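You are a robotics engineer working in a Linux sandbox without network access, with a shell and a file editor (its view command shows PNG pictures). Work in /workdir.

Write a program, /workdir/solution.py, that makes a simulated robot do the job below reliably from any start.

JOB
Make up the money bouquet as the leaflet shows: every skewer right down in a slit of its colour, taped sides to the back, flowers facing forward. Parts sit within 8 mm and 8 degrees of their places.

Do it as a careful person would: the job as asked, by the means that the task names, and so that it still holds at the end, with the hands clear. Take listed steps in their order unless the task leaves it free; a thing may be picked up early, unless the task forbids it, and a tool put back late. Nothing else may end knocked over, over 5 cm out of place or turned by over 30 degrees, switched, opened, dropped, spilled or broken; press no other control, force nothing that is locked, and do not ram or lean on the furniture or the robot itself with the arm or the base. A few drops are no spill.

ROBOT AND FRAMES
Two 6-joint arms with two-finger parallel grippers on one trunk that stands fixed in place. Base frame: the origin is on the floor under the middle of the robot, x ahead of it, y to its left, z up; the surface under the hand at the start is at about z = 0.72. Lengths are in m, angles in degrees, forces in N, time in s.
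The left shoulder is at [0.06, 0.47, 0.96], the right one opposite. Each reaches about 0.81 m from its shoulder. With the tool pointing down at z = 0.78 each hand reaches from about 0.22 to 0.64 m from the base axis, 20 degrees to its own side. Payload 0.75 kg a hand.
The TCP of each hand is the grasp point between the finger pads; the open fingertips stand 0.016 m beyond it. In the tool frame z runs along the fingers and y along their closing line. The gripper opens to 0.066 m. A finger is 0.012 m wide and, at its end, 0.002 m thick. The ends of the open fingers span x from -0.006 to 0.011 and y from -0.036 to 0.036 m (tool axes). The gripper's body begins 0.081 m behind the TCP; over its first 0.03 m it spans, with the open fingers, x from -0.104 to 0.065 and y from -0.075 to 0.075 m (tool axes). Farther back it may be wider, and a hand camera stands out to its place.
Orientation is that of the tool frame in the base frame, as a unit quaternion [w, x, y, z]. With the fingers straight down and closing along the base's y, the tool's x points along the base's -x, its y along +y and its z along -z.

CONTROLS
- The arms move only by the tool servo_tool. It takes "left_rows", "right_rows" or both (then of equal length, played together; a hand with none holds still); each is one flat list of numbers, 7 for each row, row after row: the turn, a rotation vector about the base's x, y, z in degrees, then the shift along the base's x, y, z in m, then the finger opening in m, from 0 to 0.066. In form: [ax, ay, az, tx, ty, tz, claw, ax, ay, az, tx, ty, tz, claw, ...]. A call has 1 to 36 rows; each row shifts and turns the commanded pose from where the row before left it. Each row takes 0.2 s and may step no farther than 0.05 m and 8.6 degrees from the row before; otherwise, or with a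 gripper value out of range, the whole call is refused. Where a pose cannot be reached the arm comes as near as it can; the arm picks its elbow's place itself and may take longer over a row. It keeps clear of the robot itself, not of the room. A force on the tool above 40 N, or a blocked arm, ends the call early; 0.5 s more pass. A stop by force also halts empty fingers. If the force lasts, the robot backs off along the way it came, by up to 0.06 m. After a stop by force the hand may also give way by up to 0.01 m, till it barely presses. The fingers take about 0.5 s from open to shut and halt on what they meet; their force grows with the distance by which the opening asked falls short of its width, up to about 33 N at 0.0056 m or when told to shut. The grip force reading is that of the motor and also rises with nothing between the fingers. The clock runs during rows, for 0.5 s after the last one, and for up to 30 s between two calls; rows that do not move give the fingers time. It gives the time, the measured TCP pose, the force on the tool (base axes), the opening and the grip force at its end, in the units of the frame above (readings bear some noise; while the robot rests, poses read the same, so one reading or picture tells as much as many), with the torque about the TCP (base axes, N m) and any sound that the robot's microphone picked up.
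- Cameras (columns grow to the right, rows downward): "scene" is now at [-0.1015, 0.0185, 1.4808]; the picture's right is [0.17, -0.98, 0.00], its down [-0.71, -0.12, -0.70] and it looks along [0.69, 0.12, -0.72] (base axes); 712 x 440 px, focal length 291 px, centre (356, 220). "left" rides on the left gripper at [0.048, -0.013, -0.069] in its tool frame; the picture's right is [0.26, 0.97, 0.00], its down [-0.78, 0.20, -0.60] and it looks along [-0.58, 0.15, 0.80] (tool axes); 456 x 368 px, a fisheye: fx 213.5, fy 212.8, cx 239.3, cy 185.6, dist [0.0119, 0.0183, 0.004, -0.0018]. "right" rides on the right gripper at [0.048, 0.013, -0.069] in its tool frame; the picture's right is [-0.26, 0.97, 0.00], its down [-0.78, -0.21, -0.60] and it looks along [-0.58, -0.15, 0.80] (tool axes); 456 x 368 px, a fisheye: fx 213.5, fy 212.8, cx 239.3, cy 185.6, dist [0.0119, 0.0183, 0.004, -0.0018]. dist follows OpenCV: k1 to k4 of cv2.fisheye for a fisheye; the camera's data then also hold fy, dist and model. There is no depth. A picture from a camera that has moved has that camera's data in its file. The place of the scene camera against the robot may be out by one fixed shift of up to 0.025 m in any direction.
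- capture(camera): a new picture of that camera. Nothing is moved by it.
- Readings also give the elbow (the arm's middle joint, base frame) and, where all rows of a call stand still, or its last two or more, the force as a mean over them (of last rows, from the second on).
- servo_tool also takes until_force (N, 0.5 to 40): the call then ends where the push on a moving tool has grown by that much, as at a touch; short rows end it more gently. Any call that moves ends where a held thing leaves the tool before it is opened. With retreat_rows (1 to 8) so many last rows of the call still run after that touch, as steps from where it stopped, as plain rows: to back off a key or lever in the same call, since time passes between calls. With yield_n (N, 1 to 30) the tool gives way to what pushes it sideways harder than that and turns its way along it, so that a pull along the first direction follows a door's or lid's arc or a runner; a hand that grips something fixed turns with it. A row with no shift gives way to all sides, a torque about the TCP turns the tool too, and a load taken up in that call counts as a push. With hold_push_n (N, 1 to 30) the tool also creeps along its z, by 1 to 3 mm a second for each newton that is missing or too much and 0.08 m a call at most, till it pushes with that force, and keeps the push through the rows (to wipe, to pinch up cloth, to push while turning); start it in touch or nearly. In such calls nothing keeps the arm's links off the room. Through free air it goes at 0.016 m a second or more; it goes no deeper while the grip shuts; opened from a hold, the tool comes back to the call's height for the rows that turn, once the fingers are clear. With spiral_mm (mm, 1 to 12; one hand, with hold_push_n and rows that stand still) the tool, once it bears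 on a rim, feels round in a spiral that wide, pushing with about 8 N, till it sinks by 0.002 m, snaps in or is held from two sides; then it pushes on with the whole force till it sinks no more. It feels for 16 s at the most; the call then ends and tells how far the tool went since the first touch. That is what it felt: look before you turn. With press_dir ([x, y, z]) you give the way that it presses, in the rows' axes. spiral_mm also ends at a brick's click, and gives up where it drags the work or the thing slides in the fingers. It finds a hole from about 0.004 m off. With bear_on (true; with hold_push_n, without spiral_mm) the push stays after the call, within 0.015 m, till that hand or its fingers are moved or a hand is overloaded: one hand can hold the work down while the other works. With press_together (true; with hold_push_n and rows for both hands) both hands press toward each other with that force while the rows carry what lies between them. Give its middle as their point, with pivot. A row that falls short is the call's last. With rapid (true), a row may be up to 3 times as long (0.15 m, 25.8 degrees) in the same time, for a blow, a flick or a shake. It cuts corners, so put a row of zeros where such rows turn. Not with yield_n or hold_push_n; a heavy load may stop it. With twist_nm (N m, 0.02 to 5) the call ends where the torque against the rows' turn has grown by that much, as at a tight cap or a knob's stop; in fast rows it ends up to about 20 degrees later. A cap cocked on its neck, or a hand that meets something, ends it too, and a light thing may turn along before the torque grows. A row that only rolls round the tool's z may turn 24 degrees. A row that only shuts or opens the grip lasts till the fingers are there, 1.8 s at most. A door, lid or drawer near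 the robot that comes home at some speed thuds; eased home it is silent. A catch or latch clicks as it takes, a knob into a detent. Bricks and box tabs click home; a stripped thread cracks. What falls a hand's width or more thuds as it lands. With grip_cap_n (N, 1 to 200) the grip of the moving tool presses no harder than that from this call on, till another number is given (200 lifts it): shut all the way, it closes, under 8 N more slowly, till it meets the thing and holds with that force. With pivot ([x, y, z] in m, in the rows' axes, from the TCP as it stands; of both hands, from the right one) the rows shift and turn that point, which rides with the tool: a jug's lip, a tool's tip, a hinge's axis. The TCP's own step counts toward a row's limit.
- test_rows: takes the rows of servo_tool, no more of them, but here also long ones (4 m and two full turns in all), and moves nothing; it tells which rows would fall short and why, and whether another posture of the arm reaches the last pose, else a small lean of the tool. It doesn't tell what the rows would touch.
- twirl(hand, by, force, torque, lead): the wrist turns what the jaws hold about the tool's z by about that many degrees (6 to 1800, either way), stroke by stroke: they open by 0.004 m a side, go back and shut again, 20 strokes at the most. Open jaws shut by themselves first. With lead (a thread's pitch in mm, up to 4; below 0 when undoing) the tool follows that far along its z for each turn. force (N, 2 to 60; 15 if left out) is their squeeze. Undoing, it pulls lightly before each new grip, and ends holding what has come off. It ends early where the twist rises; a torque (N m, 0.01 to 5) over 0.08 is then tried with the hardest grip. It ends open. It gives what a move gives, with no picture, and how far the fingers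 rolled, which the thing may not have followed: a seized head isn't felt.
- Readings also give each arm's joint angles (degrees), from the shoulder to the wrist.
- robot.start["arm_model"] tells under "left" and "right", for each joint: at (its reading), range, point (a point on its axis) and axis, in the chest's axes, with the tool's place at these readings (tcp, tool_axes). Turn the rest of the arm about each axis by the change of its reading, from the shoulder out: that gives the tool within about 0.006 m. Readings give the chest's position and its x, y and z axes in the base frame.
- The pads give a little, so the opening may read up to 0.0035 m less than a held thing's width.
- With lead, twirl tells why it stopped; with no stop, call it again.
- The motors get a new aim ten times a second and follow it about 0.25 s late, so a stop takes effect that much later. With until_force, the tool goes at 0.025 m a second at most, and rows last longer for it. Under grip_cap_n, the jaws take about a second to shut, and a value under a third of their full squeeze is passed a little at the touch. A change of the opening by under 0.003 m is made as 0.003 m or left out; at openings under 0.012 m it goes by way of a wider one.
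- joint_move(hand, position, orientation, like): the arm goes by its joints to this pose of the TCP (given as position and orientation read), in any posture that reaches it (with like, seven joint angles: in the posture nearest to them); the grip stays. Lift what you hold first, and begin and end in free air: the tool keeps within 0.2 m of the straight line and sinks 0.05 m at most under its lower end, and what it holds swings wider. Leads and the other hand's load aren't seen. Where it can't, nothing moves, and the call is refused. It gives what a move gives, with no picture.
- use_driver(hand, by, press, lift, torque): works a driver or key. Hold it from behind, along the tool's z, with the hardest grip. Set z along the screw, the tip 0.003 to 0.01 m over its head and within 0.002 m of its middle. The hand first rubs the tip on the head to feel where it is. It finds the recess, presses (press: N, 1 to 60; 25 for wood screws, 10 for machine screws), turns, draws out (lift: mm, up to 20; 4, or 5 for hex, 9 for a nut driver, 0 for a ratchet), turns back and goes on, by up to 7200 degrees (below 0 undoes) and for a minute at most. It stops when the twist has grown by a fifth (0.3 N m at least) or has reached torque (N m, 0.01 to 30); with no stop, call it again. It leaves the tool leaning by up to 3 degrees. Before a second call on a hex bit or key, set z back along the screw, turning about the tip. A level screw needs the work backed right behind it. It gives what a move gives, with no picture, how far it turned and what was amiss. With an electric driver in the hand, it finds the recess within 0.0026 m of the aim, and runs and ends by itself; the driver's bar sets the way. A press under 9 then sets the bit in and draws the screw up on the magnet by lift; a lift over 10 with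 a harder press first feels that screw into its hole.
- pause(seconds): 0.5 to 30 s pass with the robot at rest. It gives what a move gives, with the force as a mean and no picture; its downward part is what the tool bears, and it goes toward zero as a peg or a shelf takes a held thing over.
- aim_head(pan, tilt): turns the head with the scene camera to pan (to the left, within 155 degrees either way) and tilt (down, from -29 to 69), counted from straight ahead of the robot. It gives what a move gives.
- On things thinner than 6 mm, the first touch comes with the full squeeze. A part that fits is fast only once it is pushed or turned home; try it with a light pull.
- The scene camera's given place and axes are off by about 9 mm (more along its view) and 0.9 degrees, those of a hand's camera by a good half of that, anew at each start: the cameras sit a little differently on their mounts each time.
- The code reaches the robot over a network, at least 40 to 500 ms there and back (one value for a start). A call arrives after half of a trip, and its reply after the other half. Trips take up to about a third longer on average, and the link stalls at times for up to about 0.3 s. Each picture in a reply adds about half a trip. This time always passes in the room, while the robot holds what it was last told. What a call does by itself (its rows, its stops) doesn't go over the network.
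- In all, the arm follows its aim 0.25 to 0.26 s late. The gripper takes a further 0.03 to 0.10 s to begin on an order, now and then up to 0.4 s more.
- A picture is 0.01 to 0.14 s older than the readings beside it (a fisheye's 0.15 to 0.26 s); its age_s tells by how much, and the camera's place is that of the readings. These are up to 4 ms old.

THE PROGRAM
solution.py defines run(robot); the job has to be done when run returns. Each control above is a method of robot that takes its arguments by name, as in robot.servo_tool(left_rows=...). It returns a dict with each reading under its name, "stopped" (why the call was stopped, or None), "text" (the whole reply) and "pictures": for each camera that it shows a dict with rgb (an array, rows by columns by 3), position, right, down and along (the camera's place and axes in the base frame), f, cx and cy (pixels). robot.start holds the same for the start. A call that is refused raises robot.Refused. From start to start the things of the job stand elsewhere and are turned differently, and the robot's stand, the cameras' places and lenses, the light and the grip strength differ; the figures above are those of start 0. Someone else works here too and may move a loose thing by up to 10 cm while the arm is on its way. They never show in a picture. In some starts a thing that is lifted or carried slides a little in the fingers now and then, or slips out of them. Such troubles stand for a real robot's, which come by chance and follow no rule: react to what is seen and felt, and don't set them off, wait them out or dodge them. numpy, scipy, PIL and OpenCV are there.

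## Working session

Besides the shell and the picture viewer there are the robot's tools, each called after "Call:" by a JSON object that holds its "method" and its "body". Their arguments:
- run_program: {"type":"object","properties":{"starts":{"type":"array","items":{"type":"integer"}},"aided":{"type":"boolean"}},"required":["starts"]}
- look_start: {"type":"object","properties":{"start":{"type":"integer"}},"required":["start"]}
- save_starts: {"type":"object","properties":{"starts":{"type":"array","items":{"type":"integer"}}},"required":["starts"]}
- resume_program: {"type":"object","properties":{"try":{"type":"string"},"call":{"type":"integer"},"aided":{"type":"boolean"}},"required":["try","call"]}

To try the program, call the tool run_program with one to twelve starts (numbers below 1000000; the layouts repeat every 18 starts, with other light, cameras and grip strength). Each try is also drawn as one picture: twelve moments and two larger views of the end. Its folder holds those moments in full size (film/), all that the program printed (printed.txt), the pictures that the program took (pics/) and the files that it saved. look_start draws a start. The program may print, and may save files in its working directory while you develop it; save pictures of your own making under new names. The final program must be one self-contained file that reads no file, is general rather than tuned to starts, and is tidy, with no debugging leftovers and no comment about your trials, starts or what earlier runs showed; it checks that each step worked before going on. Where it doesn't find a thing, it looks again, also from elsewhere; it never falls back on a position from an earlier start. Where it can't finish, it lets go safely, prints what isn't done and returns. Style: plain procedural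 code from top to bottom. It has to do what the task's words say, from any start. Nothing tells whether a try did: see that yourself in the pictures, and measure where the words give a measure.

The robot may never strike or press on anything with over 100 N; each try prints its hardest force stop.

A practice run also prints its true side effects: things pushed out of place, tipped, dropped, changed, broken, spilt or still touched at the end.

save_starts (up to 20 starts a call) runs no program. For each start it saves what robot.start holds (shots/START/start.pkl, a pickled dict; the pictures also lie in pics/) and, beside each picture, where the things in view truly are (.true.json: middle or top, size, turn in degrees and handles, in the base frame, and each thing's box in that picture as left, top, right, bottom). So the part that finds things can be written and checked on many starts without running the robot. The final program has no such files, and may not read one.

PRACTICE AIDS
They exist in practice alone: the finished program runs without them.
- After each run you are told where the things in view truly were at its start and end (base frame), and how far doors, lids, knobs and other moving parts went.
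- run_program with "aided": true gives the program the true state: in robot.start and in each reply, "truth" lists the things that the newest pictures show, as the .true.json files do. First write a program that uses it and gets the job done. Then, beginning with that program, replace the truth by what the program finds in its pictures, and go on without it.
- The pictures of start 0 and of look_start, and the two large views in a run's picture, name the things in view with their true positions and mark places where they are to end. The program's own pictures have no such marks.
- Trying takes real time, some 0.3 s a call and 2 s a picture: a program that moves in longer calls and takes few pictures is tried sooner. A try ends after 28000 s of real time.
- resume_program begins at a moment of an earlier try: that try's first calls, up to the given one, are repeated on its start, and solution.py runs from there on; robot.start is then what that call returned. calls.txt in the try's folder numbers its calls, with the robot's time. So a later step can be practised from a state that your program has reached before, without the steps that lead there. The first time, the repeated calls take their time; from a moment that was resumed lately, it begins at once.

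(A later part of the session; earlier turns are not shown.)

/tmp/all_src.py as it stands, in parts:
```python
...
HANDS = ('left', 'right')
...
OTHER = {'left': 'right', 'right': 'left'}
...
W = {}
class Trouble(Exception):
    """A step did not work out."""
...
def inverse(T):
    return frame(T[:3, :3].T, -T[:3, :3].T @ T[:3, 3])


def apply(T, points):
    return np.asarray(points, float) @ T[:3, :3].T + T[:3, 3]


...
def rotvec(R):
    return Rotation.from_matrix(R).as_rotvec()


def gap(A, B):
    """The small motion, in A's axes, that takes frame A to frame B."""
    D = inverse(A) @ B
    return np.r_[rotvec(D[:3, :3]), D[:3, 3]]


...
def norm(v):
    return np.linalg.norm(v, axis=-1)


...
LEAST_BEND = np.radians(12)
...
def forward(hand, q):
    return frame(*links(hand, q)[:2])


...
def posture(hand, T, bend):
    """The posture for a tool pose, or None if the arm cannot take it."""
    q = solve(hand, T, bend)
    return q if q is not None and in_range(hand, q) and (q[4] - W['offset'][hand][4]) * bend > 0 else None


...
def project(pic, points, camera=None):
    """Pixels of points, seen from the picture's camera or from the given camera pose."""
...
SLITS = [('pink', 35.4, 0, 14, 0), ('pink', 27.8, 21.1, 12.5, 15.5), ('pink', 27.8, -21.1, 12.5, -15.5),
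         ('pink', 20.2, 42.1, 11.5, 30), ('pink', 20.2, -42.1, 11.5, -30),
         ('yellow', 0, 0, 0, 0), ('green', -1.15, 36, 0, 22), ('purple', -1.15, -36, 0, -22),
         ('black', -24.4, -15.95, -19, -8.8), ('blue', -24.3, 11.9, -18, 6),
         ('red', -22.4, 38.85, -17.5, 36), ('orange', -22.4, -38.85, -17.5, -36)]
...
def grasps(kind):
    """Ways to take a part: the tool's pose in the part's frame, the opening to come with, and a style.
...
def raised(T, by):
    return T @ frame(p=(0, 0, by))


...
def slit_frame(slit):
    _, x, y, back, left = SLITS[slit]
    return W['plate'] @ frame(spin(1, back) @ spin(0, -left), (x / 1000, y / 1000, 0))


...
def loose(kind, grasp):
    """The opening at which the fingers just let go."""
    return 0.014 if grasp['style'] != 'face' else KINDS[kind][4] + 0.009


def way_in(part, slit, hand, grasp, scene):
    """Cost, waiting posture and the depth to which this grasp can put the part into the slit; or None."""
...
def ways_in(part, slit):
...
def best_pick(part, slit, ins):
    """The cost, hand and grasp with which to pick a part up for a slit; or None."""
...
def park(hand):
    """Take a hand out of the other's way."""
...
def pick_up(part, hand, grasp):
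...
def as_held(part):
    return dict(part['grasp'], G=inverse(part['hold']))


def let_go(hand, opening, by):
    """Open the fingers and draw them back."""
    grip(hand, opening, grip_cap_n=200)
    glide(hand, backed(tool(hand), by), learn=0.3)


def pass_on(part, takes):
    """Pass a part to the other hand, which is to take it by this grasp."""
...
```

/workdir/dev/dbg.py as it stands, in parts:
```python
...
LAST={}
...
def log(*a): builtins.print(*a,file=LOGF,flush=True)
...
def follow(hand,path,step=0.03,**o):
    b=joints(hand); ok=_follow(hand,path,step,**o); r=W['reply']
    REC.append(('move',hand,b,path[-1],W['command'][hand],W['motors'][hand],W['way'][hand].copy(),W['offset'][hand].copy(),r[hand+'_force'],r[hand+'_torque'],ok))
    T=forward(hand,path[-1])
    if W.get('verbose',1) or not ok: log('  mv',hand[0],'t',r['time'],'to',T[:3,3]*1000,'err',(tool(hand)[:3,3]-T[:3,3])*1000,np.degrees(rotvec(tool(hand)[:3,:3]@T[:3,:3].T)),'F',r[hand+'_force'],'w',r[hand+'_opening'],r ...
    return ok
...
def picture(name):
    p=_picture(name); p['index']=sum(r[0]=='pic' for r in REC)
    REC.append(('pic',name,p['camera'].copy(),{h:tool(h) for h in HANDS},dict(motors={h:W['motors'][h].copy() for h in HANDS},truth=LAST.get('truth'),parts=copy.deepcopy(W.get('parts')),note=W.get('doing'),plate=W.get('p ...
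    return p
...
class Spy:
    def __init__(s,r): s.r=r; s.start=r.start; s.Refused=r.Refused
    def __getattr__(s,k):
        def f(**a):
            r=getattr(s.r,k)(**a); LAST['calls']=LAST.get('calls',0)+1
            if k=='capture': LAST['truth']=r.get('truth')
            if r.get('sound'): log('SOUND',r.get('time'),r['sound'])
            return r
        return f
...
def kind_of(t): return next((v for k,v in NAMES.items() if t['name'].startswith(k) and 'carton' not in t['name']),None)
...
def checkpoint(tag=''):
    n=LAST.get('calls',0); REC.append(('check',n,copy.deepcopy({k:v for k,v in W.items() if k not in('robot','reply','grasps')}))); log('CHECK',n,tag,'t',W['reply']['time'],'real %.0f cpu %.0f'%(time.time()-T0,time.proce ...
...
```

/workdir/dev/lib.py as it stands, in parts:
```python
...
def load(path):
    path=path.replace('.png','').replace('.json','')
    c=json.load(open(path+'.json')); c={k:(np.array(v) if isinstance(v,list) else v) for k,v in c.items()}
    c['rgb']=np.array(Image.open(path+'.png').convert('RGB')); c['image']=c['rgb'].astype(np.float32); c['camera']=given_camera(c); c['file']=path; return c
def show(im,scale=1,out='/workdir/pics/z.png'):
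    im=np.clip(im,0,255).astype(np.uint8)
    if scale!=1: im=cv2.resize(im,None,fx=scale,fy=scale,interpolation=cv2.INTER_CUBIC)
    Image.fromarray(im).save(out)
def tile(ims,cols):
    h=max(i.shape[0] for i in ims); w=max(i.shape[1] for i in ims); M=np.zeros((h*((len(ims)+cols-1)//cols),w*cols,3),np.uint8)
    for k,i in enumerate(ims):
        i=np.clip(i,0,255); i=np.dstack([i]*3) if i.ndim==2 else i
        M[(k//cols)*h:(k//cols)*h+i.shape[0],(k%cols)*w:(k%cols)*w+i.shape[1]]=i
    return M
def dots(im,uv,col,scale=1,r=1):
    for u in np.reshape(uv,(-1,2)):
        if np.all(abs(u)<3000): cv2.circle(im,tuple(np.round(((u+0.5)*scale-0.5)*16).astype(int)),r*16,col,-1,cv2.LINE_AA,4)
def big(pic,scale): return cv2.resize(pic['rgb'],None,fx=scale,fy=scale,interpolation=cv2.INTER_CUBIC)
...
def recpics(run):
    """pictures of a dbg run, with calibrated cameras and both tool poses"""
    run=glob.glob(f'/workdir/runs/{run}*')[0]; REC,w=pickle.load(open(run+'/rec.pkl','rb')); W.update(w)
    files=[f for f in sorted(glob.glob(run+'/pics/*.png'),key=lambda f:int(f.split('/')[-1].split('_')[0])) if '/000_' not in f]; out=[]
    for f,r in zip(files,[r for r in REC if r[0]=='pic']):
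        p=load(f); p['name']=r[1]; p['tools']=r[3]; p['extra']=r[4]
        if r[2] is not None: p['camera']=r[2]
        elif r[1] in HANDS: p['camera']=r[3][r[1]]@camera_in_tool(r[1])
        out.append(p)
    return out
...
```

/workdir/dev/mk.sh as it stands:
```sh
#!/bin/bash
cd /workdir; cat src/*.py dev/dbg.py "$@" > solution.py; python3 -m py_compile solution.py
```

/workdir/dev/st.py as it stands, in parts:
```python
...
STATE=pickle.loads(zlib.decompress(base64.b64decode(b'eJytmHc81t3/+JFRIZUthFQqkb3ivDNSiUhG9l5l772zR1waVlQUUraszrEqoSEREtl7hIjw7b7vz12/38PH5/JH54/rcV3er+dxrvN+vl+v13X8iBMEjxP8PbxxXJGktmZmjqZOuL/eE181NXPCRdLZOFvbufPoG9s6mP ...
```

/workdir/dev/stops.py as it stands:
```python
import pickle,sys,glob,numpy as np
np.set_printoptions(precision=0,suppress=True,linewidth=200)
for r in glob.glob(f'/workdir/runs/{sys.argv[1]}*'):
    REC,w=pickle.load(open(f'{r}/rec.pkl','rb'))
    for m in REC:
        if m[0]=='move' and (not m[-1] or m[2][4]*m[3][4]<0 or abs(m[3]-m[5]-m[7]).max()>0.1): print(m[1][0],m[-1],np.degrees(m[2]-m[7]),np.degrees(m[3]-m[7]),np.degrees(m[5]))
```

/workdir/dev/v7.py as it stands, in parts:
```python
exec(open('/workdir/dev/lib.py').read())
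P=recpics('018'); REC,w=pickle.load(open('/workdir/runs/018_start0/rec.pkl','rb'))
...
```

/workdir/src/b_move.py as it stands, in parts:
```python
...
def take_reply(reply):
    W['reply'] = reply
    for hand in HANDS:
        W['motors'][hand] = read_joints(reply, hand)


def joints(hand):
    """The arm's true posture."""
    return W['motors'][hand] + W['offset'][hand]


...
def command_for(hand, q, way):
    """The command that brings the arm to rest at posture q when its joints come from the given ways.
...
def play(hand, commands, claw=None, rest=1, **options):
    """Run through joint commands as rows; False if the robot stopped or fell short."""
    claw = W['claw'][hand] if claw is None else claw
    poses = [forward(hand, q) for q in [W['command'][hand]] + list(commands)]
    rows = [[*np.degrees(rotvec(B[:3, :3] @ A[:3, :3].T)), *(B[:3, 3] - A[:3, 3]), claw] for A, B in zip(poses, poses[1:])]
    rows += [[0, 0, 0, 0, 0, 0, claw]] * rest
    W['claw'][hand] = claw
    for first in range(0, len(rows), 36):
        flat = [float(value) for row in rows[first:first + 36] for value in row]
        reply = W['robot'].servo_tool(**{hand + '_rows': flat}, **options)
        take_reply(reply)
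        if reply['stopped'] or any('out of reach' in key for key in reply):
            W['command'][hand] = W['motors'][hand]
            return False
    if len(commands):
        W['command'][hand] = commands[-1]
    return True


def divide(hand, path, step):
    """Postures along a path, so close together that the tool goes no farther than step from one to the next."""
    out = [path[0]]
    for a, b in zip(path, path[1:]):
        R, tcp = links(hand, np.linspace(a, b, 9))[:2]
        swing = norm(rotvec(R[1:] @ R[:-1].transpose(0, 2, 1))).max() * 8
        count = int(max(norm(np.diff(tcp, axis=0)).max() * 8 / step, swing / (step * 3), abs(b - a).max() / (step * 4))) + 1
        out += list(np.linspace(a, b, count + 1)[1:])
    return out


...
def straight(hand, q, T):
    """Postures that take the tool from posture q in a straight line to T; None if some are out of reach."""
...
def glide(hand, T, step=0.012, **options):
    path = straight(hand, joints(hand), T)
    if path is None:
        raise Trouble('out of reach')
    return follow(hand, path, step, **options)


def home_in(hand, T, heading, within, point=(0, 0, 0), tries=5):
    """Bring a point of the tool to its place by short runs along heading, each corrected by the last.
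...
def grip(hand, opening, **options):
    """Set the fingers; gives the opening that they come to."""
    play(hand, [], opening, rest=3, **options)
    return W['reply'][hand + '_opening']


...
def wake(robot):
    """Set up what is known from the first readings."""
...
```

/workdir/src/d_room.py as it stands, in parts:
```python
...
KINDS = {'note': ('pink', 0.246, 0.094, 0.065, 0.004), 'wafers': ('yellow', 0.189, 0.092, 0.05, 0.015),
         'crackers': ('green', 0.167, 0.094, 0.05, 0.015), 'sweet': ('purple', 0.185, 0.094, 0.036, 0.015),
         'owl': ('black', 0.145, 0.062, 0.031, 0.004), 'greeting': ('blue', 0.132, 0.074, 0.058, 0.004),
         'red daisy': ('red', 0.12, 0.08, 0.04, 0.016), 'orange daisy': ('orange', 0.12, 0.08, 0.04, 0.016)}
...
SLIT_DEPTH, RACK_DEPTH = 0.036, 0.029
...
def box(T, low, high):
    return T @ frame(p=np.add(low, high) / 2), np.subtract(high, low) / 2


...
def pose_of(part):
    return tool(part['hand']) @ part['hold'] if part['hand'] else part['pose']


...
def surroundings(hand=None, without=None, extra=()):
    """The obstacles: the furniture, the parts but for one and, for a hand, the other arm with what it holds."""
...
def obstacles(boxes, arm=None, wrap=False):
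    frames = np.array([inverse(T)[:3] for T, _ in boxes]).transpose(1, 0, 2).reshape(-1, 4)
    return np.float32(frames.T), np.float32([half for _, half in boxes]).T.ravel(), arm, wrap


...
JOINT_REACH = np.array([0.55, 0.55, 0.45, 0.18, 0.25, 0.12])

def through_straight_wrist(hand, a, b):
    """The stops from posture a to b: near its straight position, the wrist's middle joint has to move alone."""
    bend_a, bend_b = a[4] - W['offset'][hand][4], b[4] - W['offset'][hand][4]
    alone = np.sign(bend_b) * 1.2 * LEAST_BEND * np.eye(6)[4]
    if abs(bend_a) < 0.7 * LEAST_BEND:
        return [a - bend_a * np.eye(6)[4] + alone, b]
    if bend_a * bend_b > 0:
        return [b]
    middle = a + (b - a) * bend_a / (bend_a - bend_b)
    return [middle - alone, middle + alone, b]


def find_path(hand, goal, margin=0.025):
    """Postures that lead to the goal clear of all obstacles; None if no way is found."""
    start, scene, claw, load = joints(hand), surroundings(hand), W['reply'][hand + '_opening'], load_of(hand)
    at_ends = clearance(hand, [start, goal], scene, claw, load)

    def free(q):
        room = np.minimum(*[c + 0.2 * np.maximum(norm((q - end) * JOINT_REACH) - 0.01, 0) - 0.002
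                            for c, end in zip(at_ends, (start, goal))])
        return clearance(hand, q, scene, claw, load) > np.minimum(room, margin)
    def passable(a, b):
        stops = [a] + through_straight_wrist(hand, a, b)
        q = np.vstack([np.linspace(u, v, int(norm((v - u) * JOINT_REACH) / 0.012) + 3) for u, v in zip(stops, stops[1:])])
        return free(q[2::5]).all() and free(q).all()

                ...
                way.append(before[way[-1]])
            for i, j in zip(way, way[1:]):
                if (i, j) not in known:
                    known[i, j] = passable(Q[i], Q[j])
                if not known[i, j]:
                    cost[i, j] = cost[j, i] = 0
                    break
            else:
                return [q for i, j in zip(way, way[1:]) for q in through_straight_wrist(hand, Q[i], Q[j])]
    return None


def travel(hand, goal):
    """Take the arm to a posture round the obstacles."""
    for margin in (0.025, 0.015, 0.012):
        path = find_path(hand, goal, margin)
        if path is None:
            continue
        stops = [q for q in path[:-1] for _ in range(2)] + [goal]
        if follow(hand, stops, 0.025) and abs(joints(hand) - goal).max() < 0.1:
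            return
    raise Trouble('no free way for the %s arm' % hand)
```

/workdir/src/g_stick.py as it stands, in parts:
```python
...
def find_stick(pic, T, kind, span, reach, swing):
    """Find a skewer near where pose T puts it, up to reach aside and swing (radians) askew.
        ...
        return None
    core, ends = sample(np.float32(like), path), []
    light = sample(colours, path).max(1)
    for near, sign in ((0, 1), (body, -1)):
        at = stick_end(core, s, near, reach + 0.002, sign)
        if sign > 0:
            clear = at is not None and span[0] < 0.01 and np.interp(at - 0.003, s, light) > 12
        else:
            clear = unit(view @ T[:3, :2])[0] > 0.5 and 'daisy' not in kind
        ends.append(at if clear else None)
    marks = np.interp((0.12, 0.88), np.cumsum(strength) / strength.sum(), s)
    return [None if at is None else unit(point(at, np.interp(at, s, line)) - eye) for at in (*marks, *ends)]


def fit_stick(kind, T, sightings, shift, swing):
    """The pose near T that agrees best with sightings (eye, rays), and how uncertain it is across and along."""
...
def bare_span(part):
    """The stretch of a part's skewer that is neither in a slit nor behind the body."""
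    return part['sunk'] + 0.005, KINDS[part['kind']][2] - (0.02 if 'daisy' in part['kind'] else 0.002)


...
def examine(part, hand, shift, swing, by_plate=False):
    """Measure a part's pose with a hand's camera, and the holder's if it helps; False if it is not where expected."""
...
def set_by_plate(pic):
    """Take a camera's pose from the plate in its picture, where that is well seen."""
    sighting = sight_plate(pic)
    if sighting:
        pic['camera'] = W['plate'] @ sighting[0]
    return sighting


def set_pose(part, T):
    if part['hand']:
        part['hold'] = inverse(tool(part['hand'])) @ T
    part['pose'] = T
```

View /workdir/runs/018_start0/film.png

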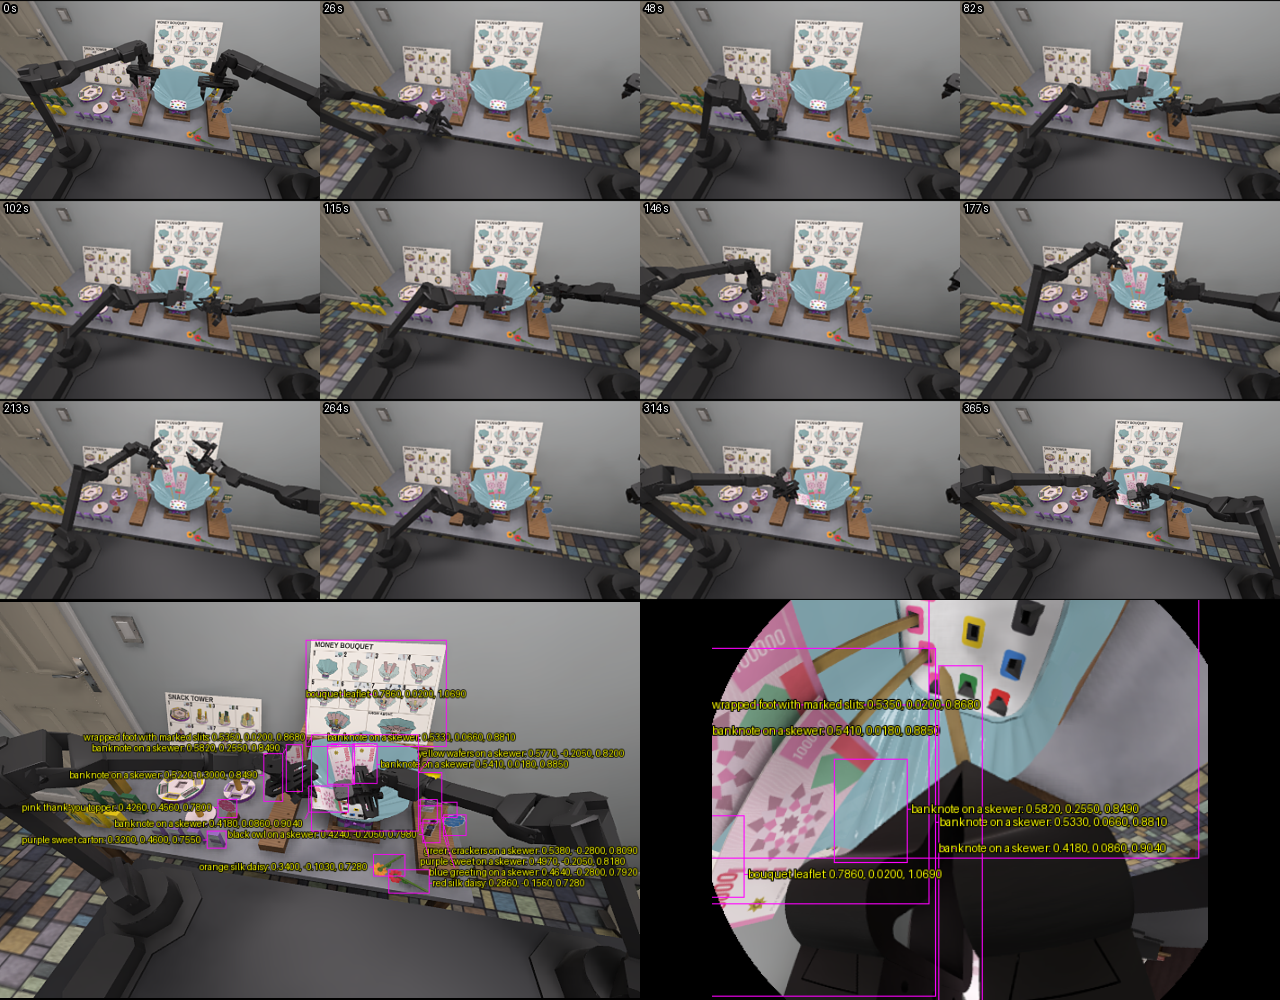

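```bash
cd /workdir && python3 dev/stops.py 018; cat runs/018_start0/calls.txt | sed -n 95,125p | cut -c1-200; cat runs/018_start0/printed.txt | head; cat shots/0/pics/000_scene.true.json | head -c 5000
```

```text
l True [ 73.  18. 139. -74.  56. 152.] [ -1. -13. 156. -97. -43.  52.] [ -1. -13. 156. -98. -42.  53.]
l True [ 64.  19. 145.  74. -57. -16.] [ 55.  48.  57. -46.  53.  78.] [ 55.  48.  58. -46.  53.  78.]
r False [ 38.  23. 120. 142.  38.  41.] [ 22. -36. 114. 156. -84.  47.] [ 32.   5. 118. 150.   0.  39.]
r True [ 32.   5. 118. 150.   0.  39.] [ 22. -36. 114. 156. -84.  47.] [ 23. -36. 110. 155. -86.  48.]
r False [ 58.  36.  93.  85. -29. -19.] [  44.   44.   59.   22.   50. -150.] [  59.   37.   90.  163.   -4. -162.]
r False [  59.   37.   90.  163.   -4. -162.] [  44.   44.   59.   22.   50. -150.] [  59.   38.   90.  173.   -0. -171.]
r True [  59.   38.   90.  173.   -0. -171.] [  44.   44.   59.   22.   50. -150.] [  45.   47.   53.   20.   54. -146.]
r False [  45.   47.   53.   20.   54. -146.] [  30.   41.   80. -100.  -59.   18.] [  48.   28.   54.   69.    4. -166.]
r True [  48.   28.   54.   69.    4. -166.] [  30.   41.   80. -100.  -59.   18.] [ 29.  36.  86. -98. -61.  16.]
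r True [ 30.  39.  82. -99. -59.  17.] [ 22. -36. 114. -24.  82.   2.] [ 23. -33. 108. -28.  86.   2.]
l True [  58.   55.   82.  -50.   97. -147.] [  42.   17.  146.   20.  -41. -109.] [  43.   18.  146.   22.  -42. -110.]
l True [  42.   18.  146.   22.  -42. -109.] [ 36.  28.  61. -13.  99. -52.] [ 36.  27.  61. -14. 100. -52.]
95 274.4 s servo_tool
96 279.5 s servo_tool
97 280.5 s servo_tool
98 280.8 s capture
99 283.7 s servo_tool
100 292.1 s servo_tool
101 293.4 s servo_tool
102 295.5 s servo_tool
103 297.5 s servo_tool
104 299.5 s servo_tool
105 301.1 s servo_tool
106 302.5 s servo_tool
107 305.6 s servo_tool
108 314.2 s servo_tool
109 315.8 s servo_tool
110 316.1 s capture
111 324.5 s servo_tool
112 326.8 s servo_tool
113 327.7 s servo_tool
114 328.1 s capture
115 336.4 s servo_tool
116 340.0 s servo_tool
117 341.0 s servo_tool
118 341.3 s capture
119 349.6 s servo_tool
120 351.6 s servo_tool
121 354.2 s servo_tool
122 356.8 s servo_tool
123 358.9 s servo_tool
124 361.3 s servo_tool
125 363.0 s servo_tool
{"time_s": 0.0, "things": [{"name": "banknote on a skewer", "centre": [0.342, 0.255, 0.849], "size": [0.065, 0.004, 0.246], "yaw": -90.0, "tilt": 1, "foot_top_z": [0.726, 0.972], "box": [285, 215, 318, 267]}, {"name": "banknote on a skewer", "centre": [0.402, 0.3, 0.849], "size": [0.065, 0.004, 0.246], "yaw": -90.0, "tilt": 1, "foot_top_z": [0.726, 0.972], "box": [276, 196, 304, 234]}, {"name": "banknote on a skewer", "centre": [0.462, 0.255, 0.849], "size": [0.065, 0.004, 0.246], "yaw": -90.0, "tilt": 1, "foot_top_z": [0.726, 0.972], "box": [301, 184, 329, 236]}, {"name": "banknote on a skewer", "centre": [0.522, 0.3, 0.849], "size": [0.065, 0.004, 0.246], "yaw": -90.0, "tilt": 1, "foot_top_z": [0.726, 0.972], "box": [294, 169, 316, 206]}, {"name": "banknote on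 a skewer", "centre": [0.582, 0.255, 0.849], "size": [0.065, 0.004, 0.246], "yaw": -90.0, "tilt": 1, "foot_top_z": [0.726, 0.972], "box": [314, 166, 336, 210]}, {"name": "yellow wafers on a skewer", "centre": [0.577, -0.205, 0.82], "size": [0.05, 0.015, 0.189], "yaw": -90.0, "tilt": 1, "foot_top_z": [0.726, 0.915], "box": [464, 193, 489, 226]}, {"name": "green crackers on a skewer", "centre": [0.538, -0.28, 0.809], "size": [0.05, 0.015, 0.167], "yaw": -90.0, "tilt": 1, "foot_top_z": [0.726, 0.893], "box": [491, 209, 519, 239]}, {"name": "purple sweet on a skewer", "centre": [0.497, -0.205, 0.818], "size": [0.036, 0.015, 0.185], "yaw": -90.0, "tilt": 1, "foot_top_z": [0.726, 0.911], "box": [467, 210, 492, 245]}, {"name": "blue greeting on a skewer", "centre": [0.464, -0.28, 0.792], "size": [0.058, 0.004, 0.132], "yaw": -90.0, "tilt": 1, "foot_top_z": [0.726, 0.858], "box": [493, 236, 518, 259]}, {"name": "black owl on a skewer", "centre": [0.424, -0.205, 0.798], "size": [0.031, 0.004, 0.145], "yaw": -90.0, "tilt": 1, "foot_top_z": [0.726, 0.871], "box": [470, 241, 489, 267]}, {"name": "red silk daisy", "centre": [0.286, -0.156, 0.728], "size": [0.04, 0.016, 0.12], "yaw": 157.0, "tilt": 90, "foot_top_z": [0.72, 0.736], "box": [432, 297, 477, 323]}, {"name": "orange silk daisy", "centre": [0.34, -0.103, 0.728], "size": [0.04, 0.016, 0.12], "yaw": -139.0, "tilt": 90, "foot_top_z": [0.72, 0.736], "box": [415, 280, 450, 304]}, {"name": "wrapped foot with marked slits", "centre": [0.535, 0.02, 0.868], "size": [0.417, 0.223, 0.272], "yaw": -90.0, "tilt": 0, "foot_top_z": [0.732, 1.004], "box": [333, 144, 472, 254]}, {"name": "pink thank-you topper", "centre": [0.426, 0.456, 0.78], "size": [0.062, 0.005, 0.109], "yaw": -90.0, "tilt": 1, "foot_top_z": [0.725, 0.836], "box": [242,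 219, 263, 239]}, {"name": "purple sweet carton", "centre": [0.32, 0.46, 0.755], "size": [0.038, 0.016, 0.07], "yaw": -90.0, "tilt": 0, "foot_top_z": [0.72, 0.79], "box": [230, 254, 251, 273]}, {"name": "purple sweet carton", "centre": [0.32, 0.53, 0.755], "size": [0.038, 0.016, 0.07], "yaw": -90.0, "tilt": 0, "foot_top_z": [0.72, 0.79], "box": [208, 251, 230, 270]}]}
```

```bash
cd /workdir && grep -n -B3 -A8 joint_move dev/x*.py | head -80; grep -c joint_move runs/*/calls.txt; grep -B1 joint_move runs/015_start0/calls.txt | head -30
```

```text
dev/xlib.py-86-def print(*a): builtins.print(*a,file=LOGF,flush=True)
dev/xlib.py-87-def jmove(h,T):
dev/xlib.py-88-    q=np.degrees(ik1(h,T)); like=[q[0],q[1],0,q[2],q[3],q[4],q[5]]
dev/xlib.py:89:    r=S['robot'].joint_move(hand=h,position=[float(x) for x in T[:3,3]],orientation=R2q(T[:3,:3]),like=[float(x) for x in like]); note(r,'move')
dev/xlib.py-90-    S[h]=[T[:3,3].copy(),T[:3,:3].copy(),S[h][2]]; print('jmove',h,(np.array(r[h+'_position'])-T[:3,3])*1000,r['time'])
dev/xlib.py-91-_note=note
dev/xlib.py-92-def note(r,tag=''):
dev/xlib.py-93-    _note(r,tag)
dev/xlib.py-94-def mark(h): S['log'].append(('cmd',dict(h=h,T=mkT(S[h][0],S[h][1]),r={k:v for k,v in S['last'].items() if k not in('pictures','truth','text')})))
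runs/003_start0/calls.txt:0
runs/004_start0/calls.txt:0
runs/004_start4/calls.txt:0
runs/004_start9/calls.txt:0
runs/005_start0/calls.txt:2
runs/006_start0/calls.txt:2
runs/007_start0/calls.txt:3
runs/008_start0/calls.txt:3
runs/009_start0/calls.txt:4
runs/010_start0/calls.txt:7
runs/011_start0/calls.txt:3
runs/012_start0/calls.txt:3
runs/013_start0/calls.txt:19
runs/014_start0/calls.txt:28
runs/015_start0/calls.txt:3
runs/016_start0/calls.txt:0
runs/016_start7/calls.txt:0
runs/017_start0/calls.txt:0
runs/018_start0/calls.txt:0
1 1.9 s servo_tool
2 4.4 s joint_move
3 6.4 s servo_tool
4 9.2 s joint_move
5 11.0 s servo_tool
6 15.2 s joint_move
```

```bash
cd /workdir && ls pics; ls runs/016_start0/pics | wc -l; cat runs/016_start0/log.txt; cat runs/016_start7/log.txt; ls -la --time-style=full-iso runs/016_start0/log.txt runs/016_start7/log.txt runs/016_start0/solution.py
```

```text
m0.png
m1.png
m2.png
z.png
z2.png
66
[524.  -0. 800.]
  mv r t 304.8 to [350.8   2.4 886.5] err [-45.1 107.4  21.5] [ 65.1  61.1 -26.6] F [2.2, 3.9, -2.2] w 0.0399  ('STOP', None, ["row 10 (row 10: the arm can't take that pose from this posture; short by 0.008 m and 4.0 degrees)"])
  mv r t 316.3 to [490.6 -84.9 994.4] err [-112.2  204.1   -9.7] [ 40.4   5.5 -52.8] F [-1.4, -3.0, 1.2] w 0.0399  ('STOP', None, ["row 10 (row 10: the arm can't take that pose from this posture; short by 0.007 m and 3.0 degrees)"])
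18 [488.5  19.2 801.6] -0.15584819573119743 190.6583559513092 326.6
rms 1.4605981956218594 {'left': array([-0.2, -0.1, -0.5, -0.2,  1.2, -2.9]), 'right': array([-0.7, -0.3, -0. ,  0.6,  1. ,  2.8])} {'left': [[99, 100, 101], [99, 100, 101], [99, 99, 101], [99, 100, 101], [99, 100, 101], [99, 100, 101], [99, 100, 101], [99, 100, 101], [99, 100, 101]], 'right': [[101, 100, 100], [101, 99, 100], [101, 99, 100], [101, 99, 100], [101, 100, 100], [101, 99, 100], [101, 100, 100]]}
  mv r t 335.0 to [299.8 -83.3 886.2] err [209.7 208.7 197.2] [-83.  -29.8 111.2] F [-0.4, -1.2, 1.1] w 0.0399  ('STOP', None, ['row 34 (row 34: joint 4 at its end (1 is at the shoulder); short by 0.002 m and 5.0 degrees)'])
254.99011206626892 437.8
[558. -24. 800.]
  mv l t 24.1 to [ 420.7   13.5 1105.8] err [273.4 231.5 210.7] [ 60.3 -76.2 -30.6] F [-2.5, 1.6, 1.5] w 0.0399  ('STOP', None, ["row 3 (row 3: the arm can't take that pose from this posture; short by 0.007 m and 4.0 degrees)"])
  mv l t 88.3 to [464.4 -17.7 894.6] err [-38.3  34.  321.7] [-110.3   70.3   77. ] F [-2.4, 1.6, 0.0] w 0.0399  ('STOP', None, ["row 12 (row 12: the arm can't take that pose from this posture; short by 0.008 m and 4.0 degrees)"])
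  mv l t 89.2 to [464.4 -17.7 894.6] err [-38.4  33.9 321.5] [-110.3   70.    76.8] F [-1.8, 2.2, -0.4] w 0.0399  ('STOP', None, ["row 1 (row 1: the arm can't take that pose from this posture; short by 0.011 m and 4.0 degrees)"])
  mv l t 141.4 to [462.9 -12.8 920.8] err [ -29.5 -125.8   18.9] [ 42.9 -61.6 -88.8] F [0.8, -1.5, -1.7] w 0.0399  ('STOP', None, ["row 1 (row 1: the arm can't take that pose from this posture; short by 0.007 m and 4.0 degrees)"])
  mv l t 162.9 to [452.1 -36.3 883.2] err [ -23.1 -112.8  137.3] [-52.3  25.1  -9.5] F [2.3, -5.0, -1.1] w 0.0399  ('STOP', None, ['row 32 (row 32: joint 6 at its end (1 is at the shoulder); short by 0.009 m and 3.0 degrees)'])
  mv l t 185.0 to [487.1 -26.8 883.4] err [ -57.  -120.    84.4] [ 86.9 -76.1 -97.3] F [-0.6, 4.9, 2.2] w 0.0399  ('STOP', None, ['row 8 (row 8: joint 6 at its end (1 is at the shoulder); short by 0.004 m and 4.0 degrees)'])
  mv r t 227.4 to [389.6 -41.3 938.4] err [119.3 -99.5 216. ] [ 79.1   9.5 -15.2] F [-1.1, -2.6, 0.7] w 0.0399  ('STOP', None, ["row 7 (row 7: the arm can't take that pose from this posture; short by 0.003 m and 1.0 degrees)"])
  mv r t 257.8 to [507.7 -62.5 862.8] err [38.6 69.1 97.1] [32.2 -4.7  6.3] F [-0.1, -2.1, -1.5] w 0.0399  ('STOP', None, ["row 29 (row 29: the arm can't take that pose from this posture; short by 0.006 m and 2.0 degrees)"])
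  mv r t 294.8 to [482.4 -54.7 894.1] err [-79.1  79.5 -25.7] [11.3 16.5 26.7] F [-2.4, -2.4, 0.3] w 0.0399  ('STOP', None, ['row 8 (row 8: joint 4 at its end (1 is at the shoulder); short by 0.007 m and 3.0 degrees)'])
16 [543.5 -35.1 801.2] -0.4878697718604222 192.56409001350403 330.6
rms 1.4584849390739907 {'left': array([ 1.2,  1.5, -2.6, -3.9,  0.4, -1.7]), 'right': array([-0.3, -0.2, -0.2, -1.7,  0.3, -6.1])} {'left': [[98, 103, 99]], 'right': [[101, 100, 99], [100, 100, 100], [101, 100, 99]]}
243.82407903671265 418.2
-rw-r--r-- 1 agent agent  1208 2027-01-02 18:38:00.917523091 +0000 runs/016_start0/log.txt
-rw-r--r-- 1 agent agent 48314 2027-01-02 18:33:45.143270307 +0000 runs/016_start0/solution.py
-rw-r--r-- 1 agent agent  2374 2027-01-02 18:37:49.745522620 +0000 runs/016_start7/log.txt
```

```bash
cd /workdir && python3 - <<'EOF'
import re
p='src/b_move.py'; s=open(p).read()
s=s.replace('''        if reply['stopped'] or any('out of reach' in key for key in reply):
            W['command'][hand] = W['motors'][hand]
            return False
''','''        if reply['stopped'] or any('out of reach' in key for key in reply):
            W['command'][hand] = W['motors'][hand]
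            swing(hand, joints(hand))
            return False
''')
s=s.replace('''def divide(hand, path, step):''','''def swing(hand, q):
    """Go by the joints to a nearby posture. Unlike rows, this passes a straight wrist and sets the command afresh."""
    W['trim'][hand], W['way'][hand] = np.zeros(6), np.zeros(6)
    command = command_for(hand, q, 0)
    T = forward(hand, command)
    try:
        take_reply(W['robot'].joint_move(hand=hand, position=T[:3, 3].tolist(),
                                         orientation=np.roll(Rotation.from_matrix(T[:3, :3]).as_quat(), 1).tolist(),
                                         like=np.degrees(np.insert(command, 2, 0)).tolist()))
    except W['robot'].Refused:
        return False
    W['command'][hand] = W['motors'][hand] if W['reply']['stopped'] else command
    return not W['reply']['stopped']


def divide(hand, path, step):''')
s=s.replace("swing = norm(rotvec(R[1:] @ R[:-1].transpose(0, 2, 1))).max() * 8","angle = norm(rotvec(R[1:] @ R[:-1].transpose(0, 2, 1))).max() * 8").replace("swing / (step * 3)","angle / (step * 3)")
s=s.replace("def swing(hand, q)","def by_joints(hand, q)").replace("swing(hand, joints(hand))","by_joints(hand, joints(hand))")
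open(p,'w').write(s)
p='src/d_room.py'; s=open(p).read()
a=s.index('def through_straight_wrist'); b=s.index('def find_path')
s=s[:a]+s[b:]
s=s.replace('''        stops = [a] + through_straight_wrist(hand, a, b)
        q = np.vstack([np.linspace(u, v, int(norm((v - u) * JOINT_REACH) / 0.012) + 3) for u, v in zip(stops, stops[1:])])
''','''        q = np.linspace(a, b, int(norm((b - a) * JOINT_REACH) / 0.012) + 3)
''')
s=s.replace("return [q for i, j in zip(way, way[1:]) for q in through_straight_wrist(hand, Q[i], Q[j])]","return list(Q[way])")
a=s.index('def travel')
s=s[:a]+'''def run_path(hand, path):
    """Follow a path by rows, but go by the joints where the wrist is nearly straight."""
    stops = []
    for a, b in zip(path, path[1:]):
        bend_a, bend_b = a[4] - W['offset'][hand][4], b[4] - W['offset'][hand][4]
        if bend_a * bend_b < 0 or abs(bend_a) < 0.7 * LEAST_BEND:
            enter, leave = (np.array([-1, 1]) * np.sign(bend_b) * LEAST_BEND - bend_a) / (bend_b - bend_a)
            if not follow(hand, stops + [a + (b - a) * max(enter, 0)], learn=0):
                return False
            for share in np.linspace(max(enter, 0), leave, int(abs(b - a).max() * (leave - max(enter, 0)) / 0.8) + 2)[1:]:
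                if not by_joints(hand, a + (b - a) * share):
                    return False
            stops = []
        stops += [b, b]
    return follow(hand, stops[:-1])


def travel(hand, goal):
    """Take the arm to a posture round the obstacles."""
    for margin in (0.025, 0.015, 0.012):
        path = find_path(hand, goal, margin)
        if path and run_path(hand, path) and abs(joints(hand) - goal).max() < 0.1:
            return
    raise Trouble('no free way for the %s arm' % hand)
'''
open(p,'w').write(s)
p='dev/dbg.py'; s=open(p).read()
s+='''_by=by_joints
def by_joints(hand,q):
    b=joints(hand); t=W['reply']['time']; ok=_by(hand,q)
    if W.get('verbose',1) or not ok or abs(joints(hand)-q).max()>0.03: log('  jm',hand[0],ok,'%.1fs'%(W['reply']['time']-t),np.degrees(q-b),'err',np.degrees(joints(hand)-q),W['reply']['stopped'])
    return ok
'''
s=s.replace("if k=='capture': LAST","if k=='capture': LAST").replace("r=getattr(s.r,k)(**a);","r=s.call(k,a);").replace("    def __getattr__(s,k):","""    def call(s,k,a):
        try: return getattr(s.r,k)(**a)
        except s.Refused as e: log('REFUSED',k,str(e)[:300]); raise
    def __getattr__(s,k):""")
open(p,'w').write(s)
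EOF
cat > dev/x8.py <<'EOF'
def put_in(part, slit):
    hand, S = part['hand'], slit_frame(slit)
    way = way_in(part, slit, hand, as_held(part), surroundings(without=part))
    if not way:
        raise Trouble('the slit is out of reach')
    park(OTHER[hand])
    travel(hand, way[1])
    if not examine(part, OTHER[hand], 0.004, 0.05, by_plate=True):
        raise Trouble('it is not in the hand as expected')

    def over(height):
        return raised(S, height) @ inverse(part['hold'])

    for attempt in range(4):
        glide(hand, over(0.012))
        for _ in range(2):
            home_in(hand, over(0.004), -S[:3, 2], 0.0007, part['hold'][:3, 3], tries=4)
            pic = picture(OTHER[hand])
            ways = set_by_plate(pic) and find_stick(pic, pose_of(part), part['kind'], bare_span(part), 0.004, 0.04)
            if ways:
                set_pose(part, fit_stick(part['kind'], pose_of(part), [(pic['camera'][:3, 3], ways)], 0.001, 0.01)[0])
            if norm(tip_in(slit, part)[:2] * (1, 0.6)) < 0.001:
                break
        glide(hand, over(-0.014), 0.004, learn=0)
        if tip_in(slit, part)[2] < -0.007:
            break
    else:
        raise Trouble('the skewer does not find its slit')
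    def tell(tag):
        picture(OTHER[hand]); d=gap(S,pose_of(part)); r=W['reply']
        tr=[t for t in LAST['truth'] if kind_of(t)==part['kind']]; _,L,b,w,th=KINDS[part['kind']]; c=apply(pose_of(part),(0.0012-th/2,0,L/2))
        t=min(tr,key=lambda t:norm(t['centre']-c)); rel=apply(inverse(S),np.add(t['centre'],(0.002,-0.001,0.005)))-(0.0012-th/2,0,L/2)
        log('   ',tag,'tip',d[3:]*1000,'rot',np.degrees(d[:3]),'F',S[:3,:3].T@r[hand+'_force'],'M',np.round(100*S[:3,:3].T@r[hand+'_torque']),'w',r[hand+'_opening'],'TRUE',rel*1000,t['centre'],t['tilt'],t['yaw'],t['foot_top_z'][0])
    log('  depth',way[2]); tell('in')
    for d in np.arange(0.022,way[2]+0.001,0.008):
        glide(hand, over(-d), 0.004, learn=0); tell('to %.0f'%(d*1000))
    for k in range(2):
        grip(hand,loose(part['kind'],part['grasp']),grip_cap_n=200); tell('open')
        glide(hand,over(-way[2]+0.02),learn=0); home_in(hand,over(-way[2]+0.014),-S[:3,2],0.001,tries=2); tell('up')
        grip(hand,0,grip_cap_n=5); grip(hand,0); tell('shut')
        glide(hand, over(-way[2]), 0.004, learn=0,force=-1.0*S[:3,2]); tell('push')
    part.update(pose=raised(S, -0.036), hand=None, sunk=SLIT_DEPTH, slit=slit)
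    let_go(hand, loose(part['kind'], part['grasp']), 0.05); tell('end')
def experiment(robot):
    wake(robot); W['verbose']=0; W.update(STATE); W['grasps']={k:grasps(k) for k in KINDS}; P=W['plate']
    for h in HANDS: by_joints(h,joints(h)); grip(h,0.04)
    W['parts']=sorted([p for p in map(true_part,robot.start['truth']) if p],key=lambda p:p['pose'][0,3])
    W['racks']=[box(P,(-0.162,-0.32,-0.1),(0.12,-0.205,-0.045)),box(P,(-0.162,0.215,-0.1),(0.12,0.3,-0.045)),box(P,(-0.25,0.37,-0.1),(0.3,1,0.06))]
    for slit in range(12):
        checkpoint(slit)
        part=next(p for p in W['parts'] if KINDS[p['kind']][0]==SLITS[slit][0] and p['slit'] is None)
        ins=ways_in(part,slit); cost,hand,chain=best_pick(part,slit,ins)
        park(OTHER[hand]); grip(hand,0.04); examine(part,hand,0.004,0.03)
        cost,hand,chain=best_pick(part,slit,ins); log('SLIT',slit,part['kind'],hand,'%.1f'%cost,' > '.join(map(gname,chain)))
        park(OTHER[hand]); pick_up(part,hand,chain[0])
        for takes in chain[1:]: pass_on(part,takes)
        put_in(part,slit); picture('scene')
del globals()['tip_in']
def tip_in(slit, part): return (inverse(slit_frame(slit)) @ pose_of(part))[:3, 3]
EOF
sed -i "s/clear = unit(view @ T\[:3, :2\])\[0\] > 0.5 and 'daisy' not in kind/clear = unit(view @ T[:3, :2])[0] > 0.5 and 'daisy' not in kind and span[0] < 0.01/" src/g_stick.py
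dev/mk.sh dev/st.py dev/x8.py
```

```text
(no output)
```

Call:
{"method": "run_program", "body": {"starts": [0], "aided": true}}

```text
start 0: the program ran to its end; ended at 150 s after 72 calls; force stops 0; side effects: mb note1 is still touched; picture: runs/019_start0/film.png
truly, at the start (base frame, m): banknote on a skewer middle [0.342, 0.255, 0.849], turned -90.0 degrees; banknote on a skewer middle [0.402, 0.3, 0.849], turned -90.0 degrees; banknote on a skewer middle [0.462, 0.255, 0.849], turned -90.0 degrees; banknote on a skewer middle [0.522, 0.3, 0.849], turned -90.0 degrees; banknote on a skewer middle [0.582, 0.255, 0.849], turned -90.0 degrees; yellow wafers on a skewer middle [0.577, -0.205, 0.82], turned -90.0 degrees; green crackers on a skewer middle [0.538, -0.28, 0.809], turned -90.0 degrees; purple sweet on a skewer middle [0.497, -0.205, 0.818], turned -90.0 degrees; blue greeting on a skewer middle [0.464, -0.28, 0.792], turned -90.0 degrees; black owl on a skewer middle [0.424, -0.205, 0.798], turned -90.0 degrees; red silk daisy middle [0.286, -0.156, 0.728], turned 157.0 degrees; orange silk daisy middle [0.34, -0.103, 0.728], turned -139.0 degrees; wrapped foot with marked slits middle [0.535, 0.02, 0.868], turned -90.0 degrees; pink thank-you topper middle [0.426, 0.456, 0.78], turned -90.0 degrees; purple sweet carton middle [0.32, 0.46, 0.755], turned -90.0 degrees; purple sweet carton middle [0.32, 0.53, 0.755], turned -90.0 degrees
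truly, at the end (base frame, m): banknote on a skewer middle [0.568, 0.018, 0.907], turned -90.0 degrees; banknote on a skewer middle [0.402, 0.3, 0.849], turned -90.0 degrees; banknote on a skewer middle [0.462, 0.255, 0.849], turned -90.0 degrees; banknote on a skewer middle [0.522, 0.3, 0.849], turned -90.0 degrees; banknote on a skewer middle [0.582, 0.255, 0.849], turned -90.0 degrees; yellow wafers on a skewer middle [0.577, -0.205, 0.82], turned -90.0 degrees; green crackers on a skewer middle [0.538, -0.28, 0.809], turned -90.0 degrees; purple sweet on a skewer middle [0.497, -0.205, 0.818], turned -90.0 degrees; blue greeting on a skewer middle [0.464, -0.28, 0.792], turned -90.0 degrees; black owl on a skewer middle [0.424, -0.205, 0.798], turned -90.0 degrees; red silk daisy middle [0.286, -0.156, 0.728], turned 157.0 degrees; orange silk daisy middle [0.34, -0.103, 0.728], turned -139.0 degrees; wrapped foot with marked slits middle [0.535, 0.02, 0.868], turned -90.0 degrees; bouquet leaflet middle [0.786, 0.02, 1.069], turned -90.0 degrees
```

```bash
cd /workdir && cat runs/019_start0/log.txt | cut -c1-220
```

```text
CHECK 4 0 t 5.5 real 3 cpu 1
   fit 1 rot [-0.2 -0.1  0. ] tip [ 0.7 -2.9  0. ] sd 4.1 4.0 worst 0.1 ['--']
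   fit 2 rot [ 0.3 -1.6  0. ] tip [ 4.  -2.   0.1] sd 0.5 4.0 worst 0.4 ['--', '--']
  examine l True pic 1 true-est [-0.6  2.6  0. ] tilt 1/2 yaw -90 z0 726
SLIT 0 note left 0.8 front(s72,p30,u)
  grip l 0.0048 33.1
   fit 1 rot [ 0.  -0.1 -0. ] tip [0.1 0.5 0.2] sd 3.4 2.5 worst 0.0 ['+-']
   fit 2 rot [-0.2  1.2 -0. ] tip [-1.4  0.3  1.5] sd 0.8 0.9 worst 1.0 ['+-', '+-']
   fit 3 rot [-0.2  1.6 -0. ] tip [-1.4  0.3  1.9] sd 0.6 0.8 worst 1.3 ['+-', '+-', '+-']
  examine r True pic 5 true-est [-2.  -1.3 -4.9] tilt 16/16 yaw -90 z0 828
   fit 1 rot [ 0.1 -0.2 -0. ] tip [0.8 0.7 1.3] sd 1.0 1.2 worst 1.4 ['+-']
   fit 1 rot [ 0.2 -0.1 -0. ] tip [0.5 0.6 0.8] sd 1.0 1.0 worst 0.9 ['+-']
   fit 1 rot [ 0.   0.3 -0. ] tip [-2.1  0.2 -1. ] sd 1.1 1.0 worst 1.0 ['+-']
   fit 1 rot [-0.   0.3  0. ] tip [-0.9 -0.6 -1.3] sd 1.0 1.2 worst 1.4 ['+-']
   fit 1 rot [ 0.  0. -0.] tip [-0.  0. -0.] sd 1.0 1.0 worst 0.2 ['--']
   fit 1 rot [ 0.  0. -0.] tip [-0.2  0.1  0. ] sd 1.0 1.0 worst 0.1 ['--']
   fit 1 rot [ 0.  0. -0.] tip [-0.1  0.1  0. ] sd 1.0 1.0 worst 0.1 ['--']
Traceback (most recent call last):
  File "solution.py", line 1403, in run
    try: experiment(Spy(robot))
         ~~~~~~~~~~^^^^^^^^^^^^
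  File "solution.py", line 1507, in experiment
    put_in(part,slit); picture('scene')
    ~~~~~~^^^^^^^^^^^
  File "solution.py", line 1478, in put_in
    raise Trouble('the skewer does not find its slit')
<run_path>.Trouble: the skewer does not find its slit
```

```bash
cd /workdir && cat > dev/pv.py <<'EOF'
"""pv.py RUN scale i j k..: pictures with the believed parts/slits drawn in"""
exec(open('/workdir/dev/lib.py').read())
P=recpics(sys.argv[1]); sc=float(sys.argv[2]); ims=[]
run=glob.glob(f'/workdir/runs/{sys.argv[1]}*')[0]; REC,w=pickle.load(open(run+'/rec.pkl','rb')); cams={r[1]:r[2] for r in REC if r[0]=='find'}
for i in map(int,sys.argv[3:]):
    p=P[i]; p['camera']=cams.get(i,p['camera']); im=big(p,sc); im=np.ascontiguousarray((255*(im/255)**0.75).astype(np.uint8)); e=p['extra']
    if e.get('plate') is not None: dots(im,project(p,apply(e['plate'],[(x/1000,y/1000,0) for _,x,y,_,_ in SLITS])),(255,255,255),sc)
    for q in e['parts'] or []:
        T=p['tools'][q['hand']]@q['hold'] if q['hand'] else q['pose']; X=apply(T,[(0,0,s) for s in np.arange(0,KINDS[q['kind']][2]+1e-4,0.01)])
        if (X[0]-p['camera'][:3,3])@p['camera'][:3,2]>0: dots(im,project(p,X),(255,0,0) if q['hand'] else (0,255,0),sc)
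    cv2.putText(im,str(i)+p['name'][0],(3,16),0,0.6,(255,255,0)); ims.append(im)
show(tile(ims,min(len(ims),max(1,int(1900/ims[0].shape[1])))))
EOF
python3 dev/pv.py 019 1.35 3 4 5 6 7 8
```

```text
(no output)
```

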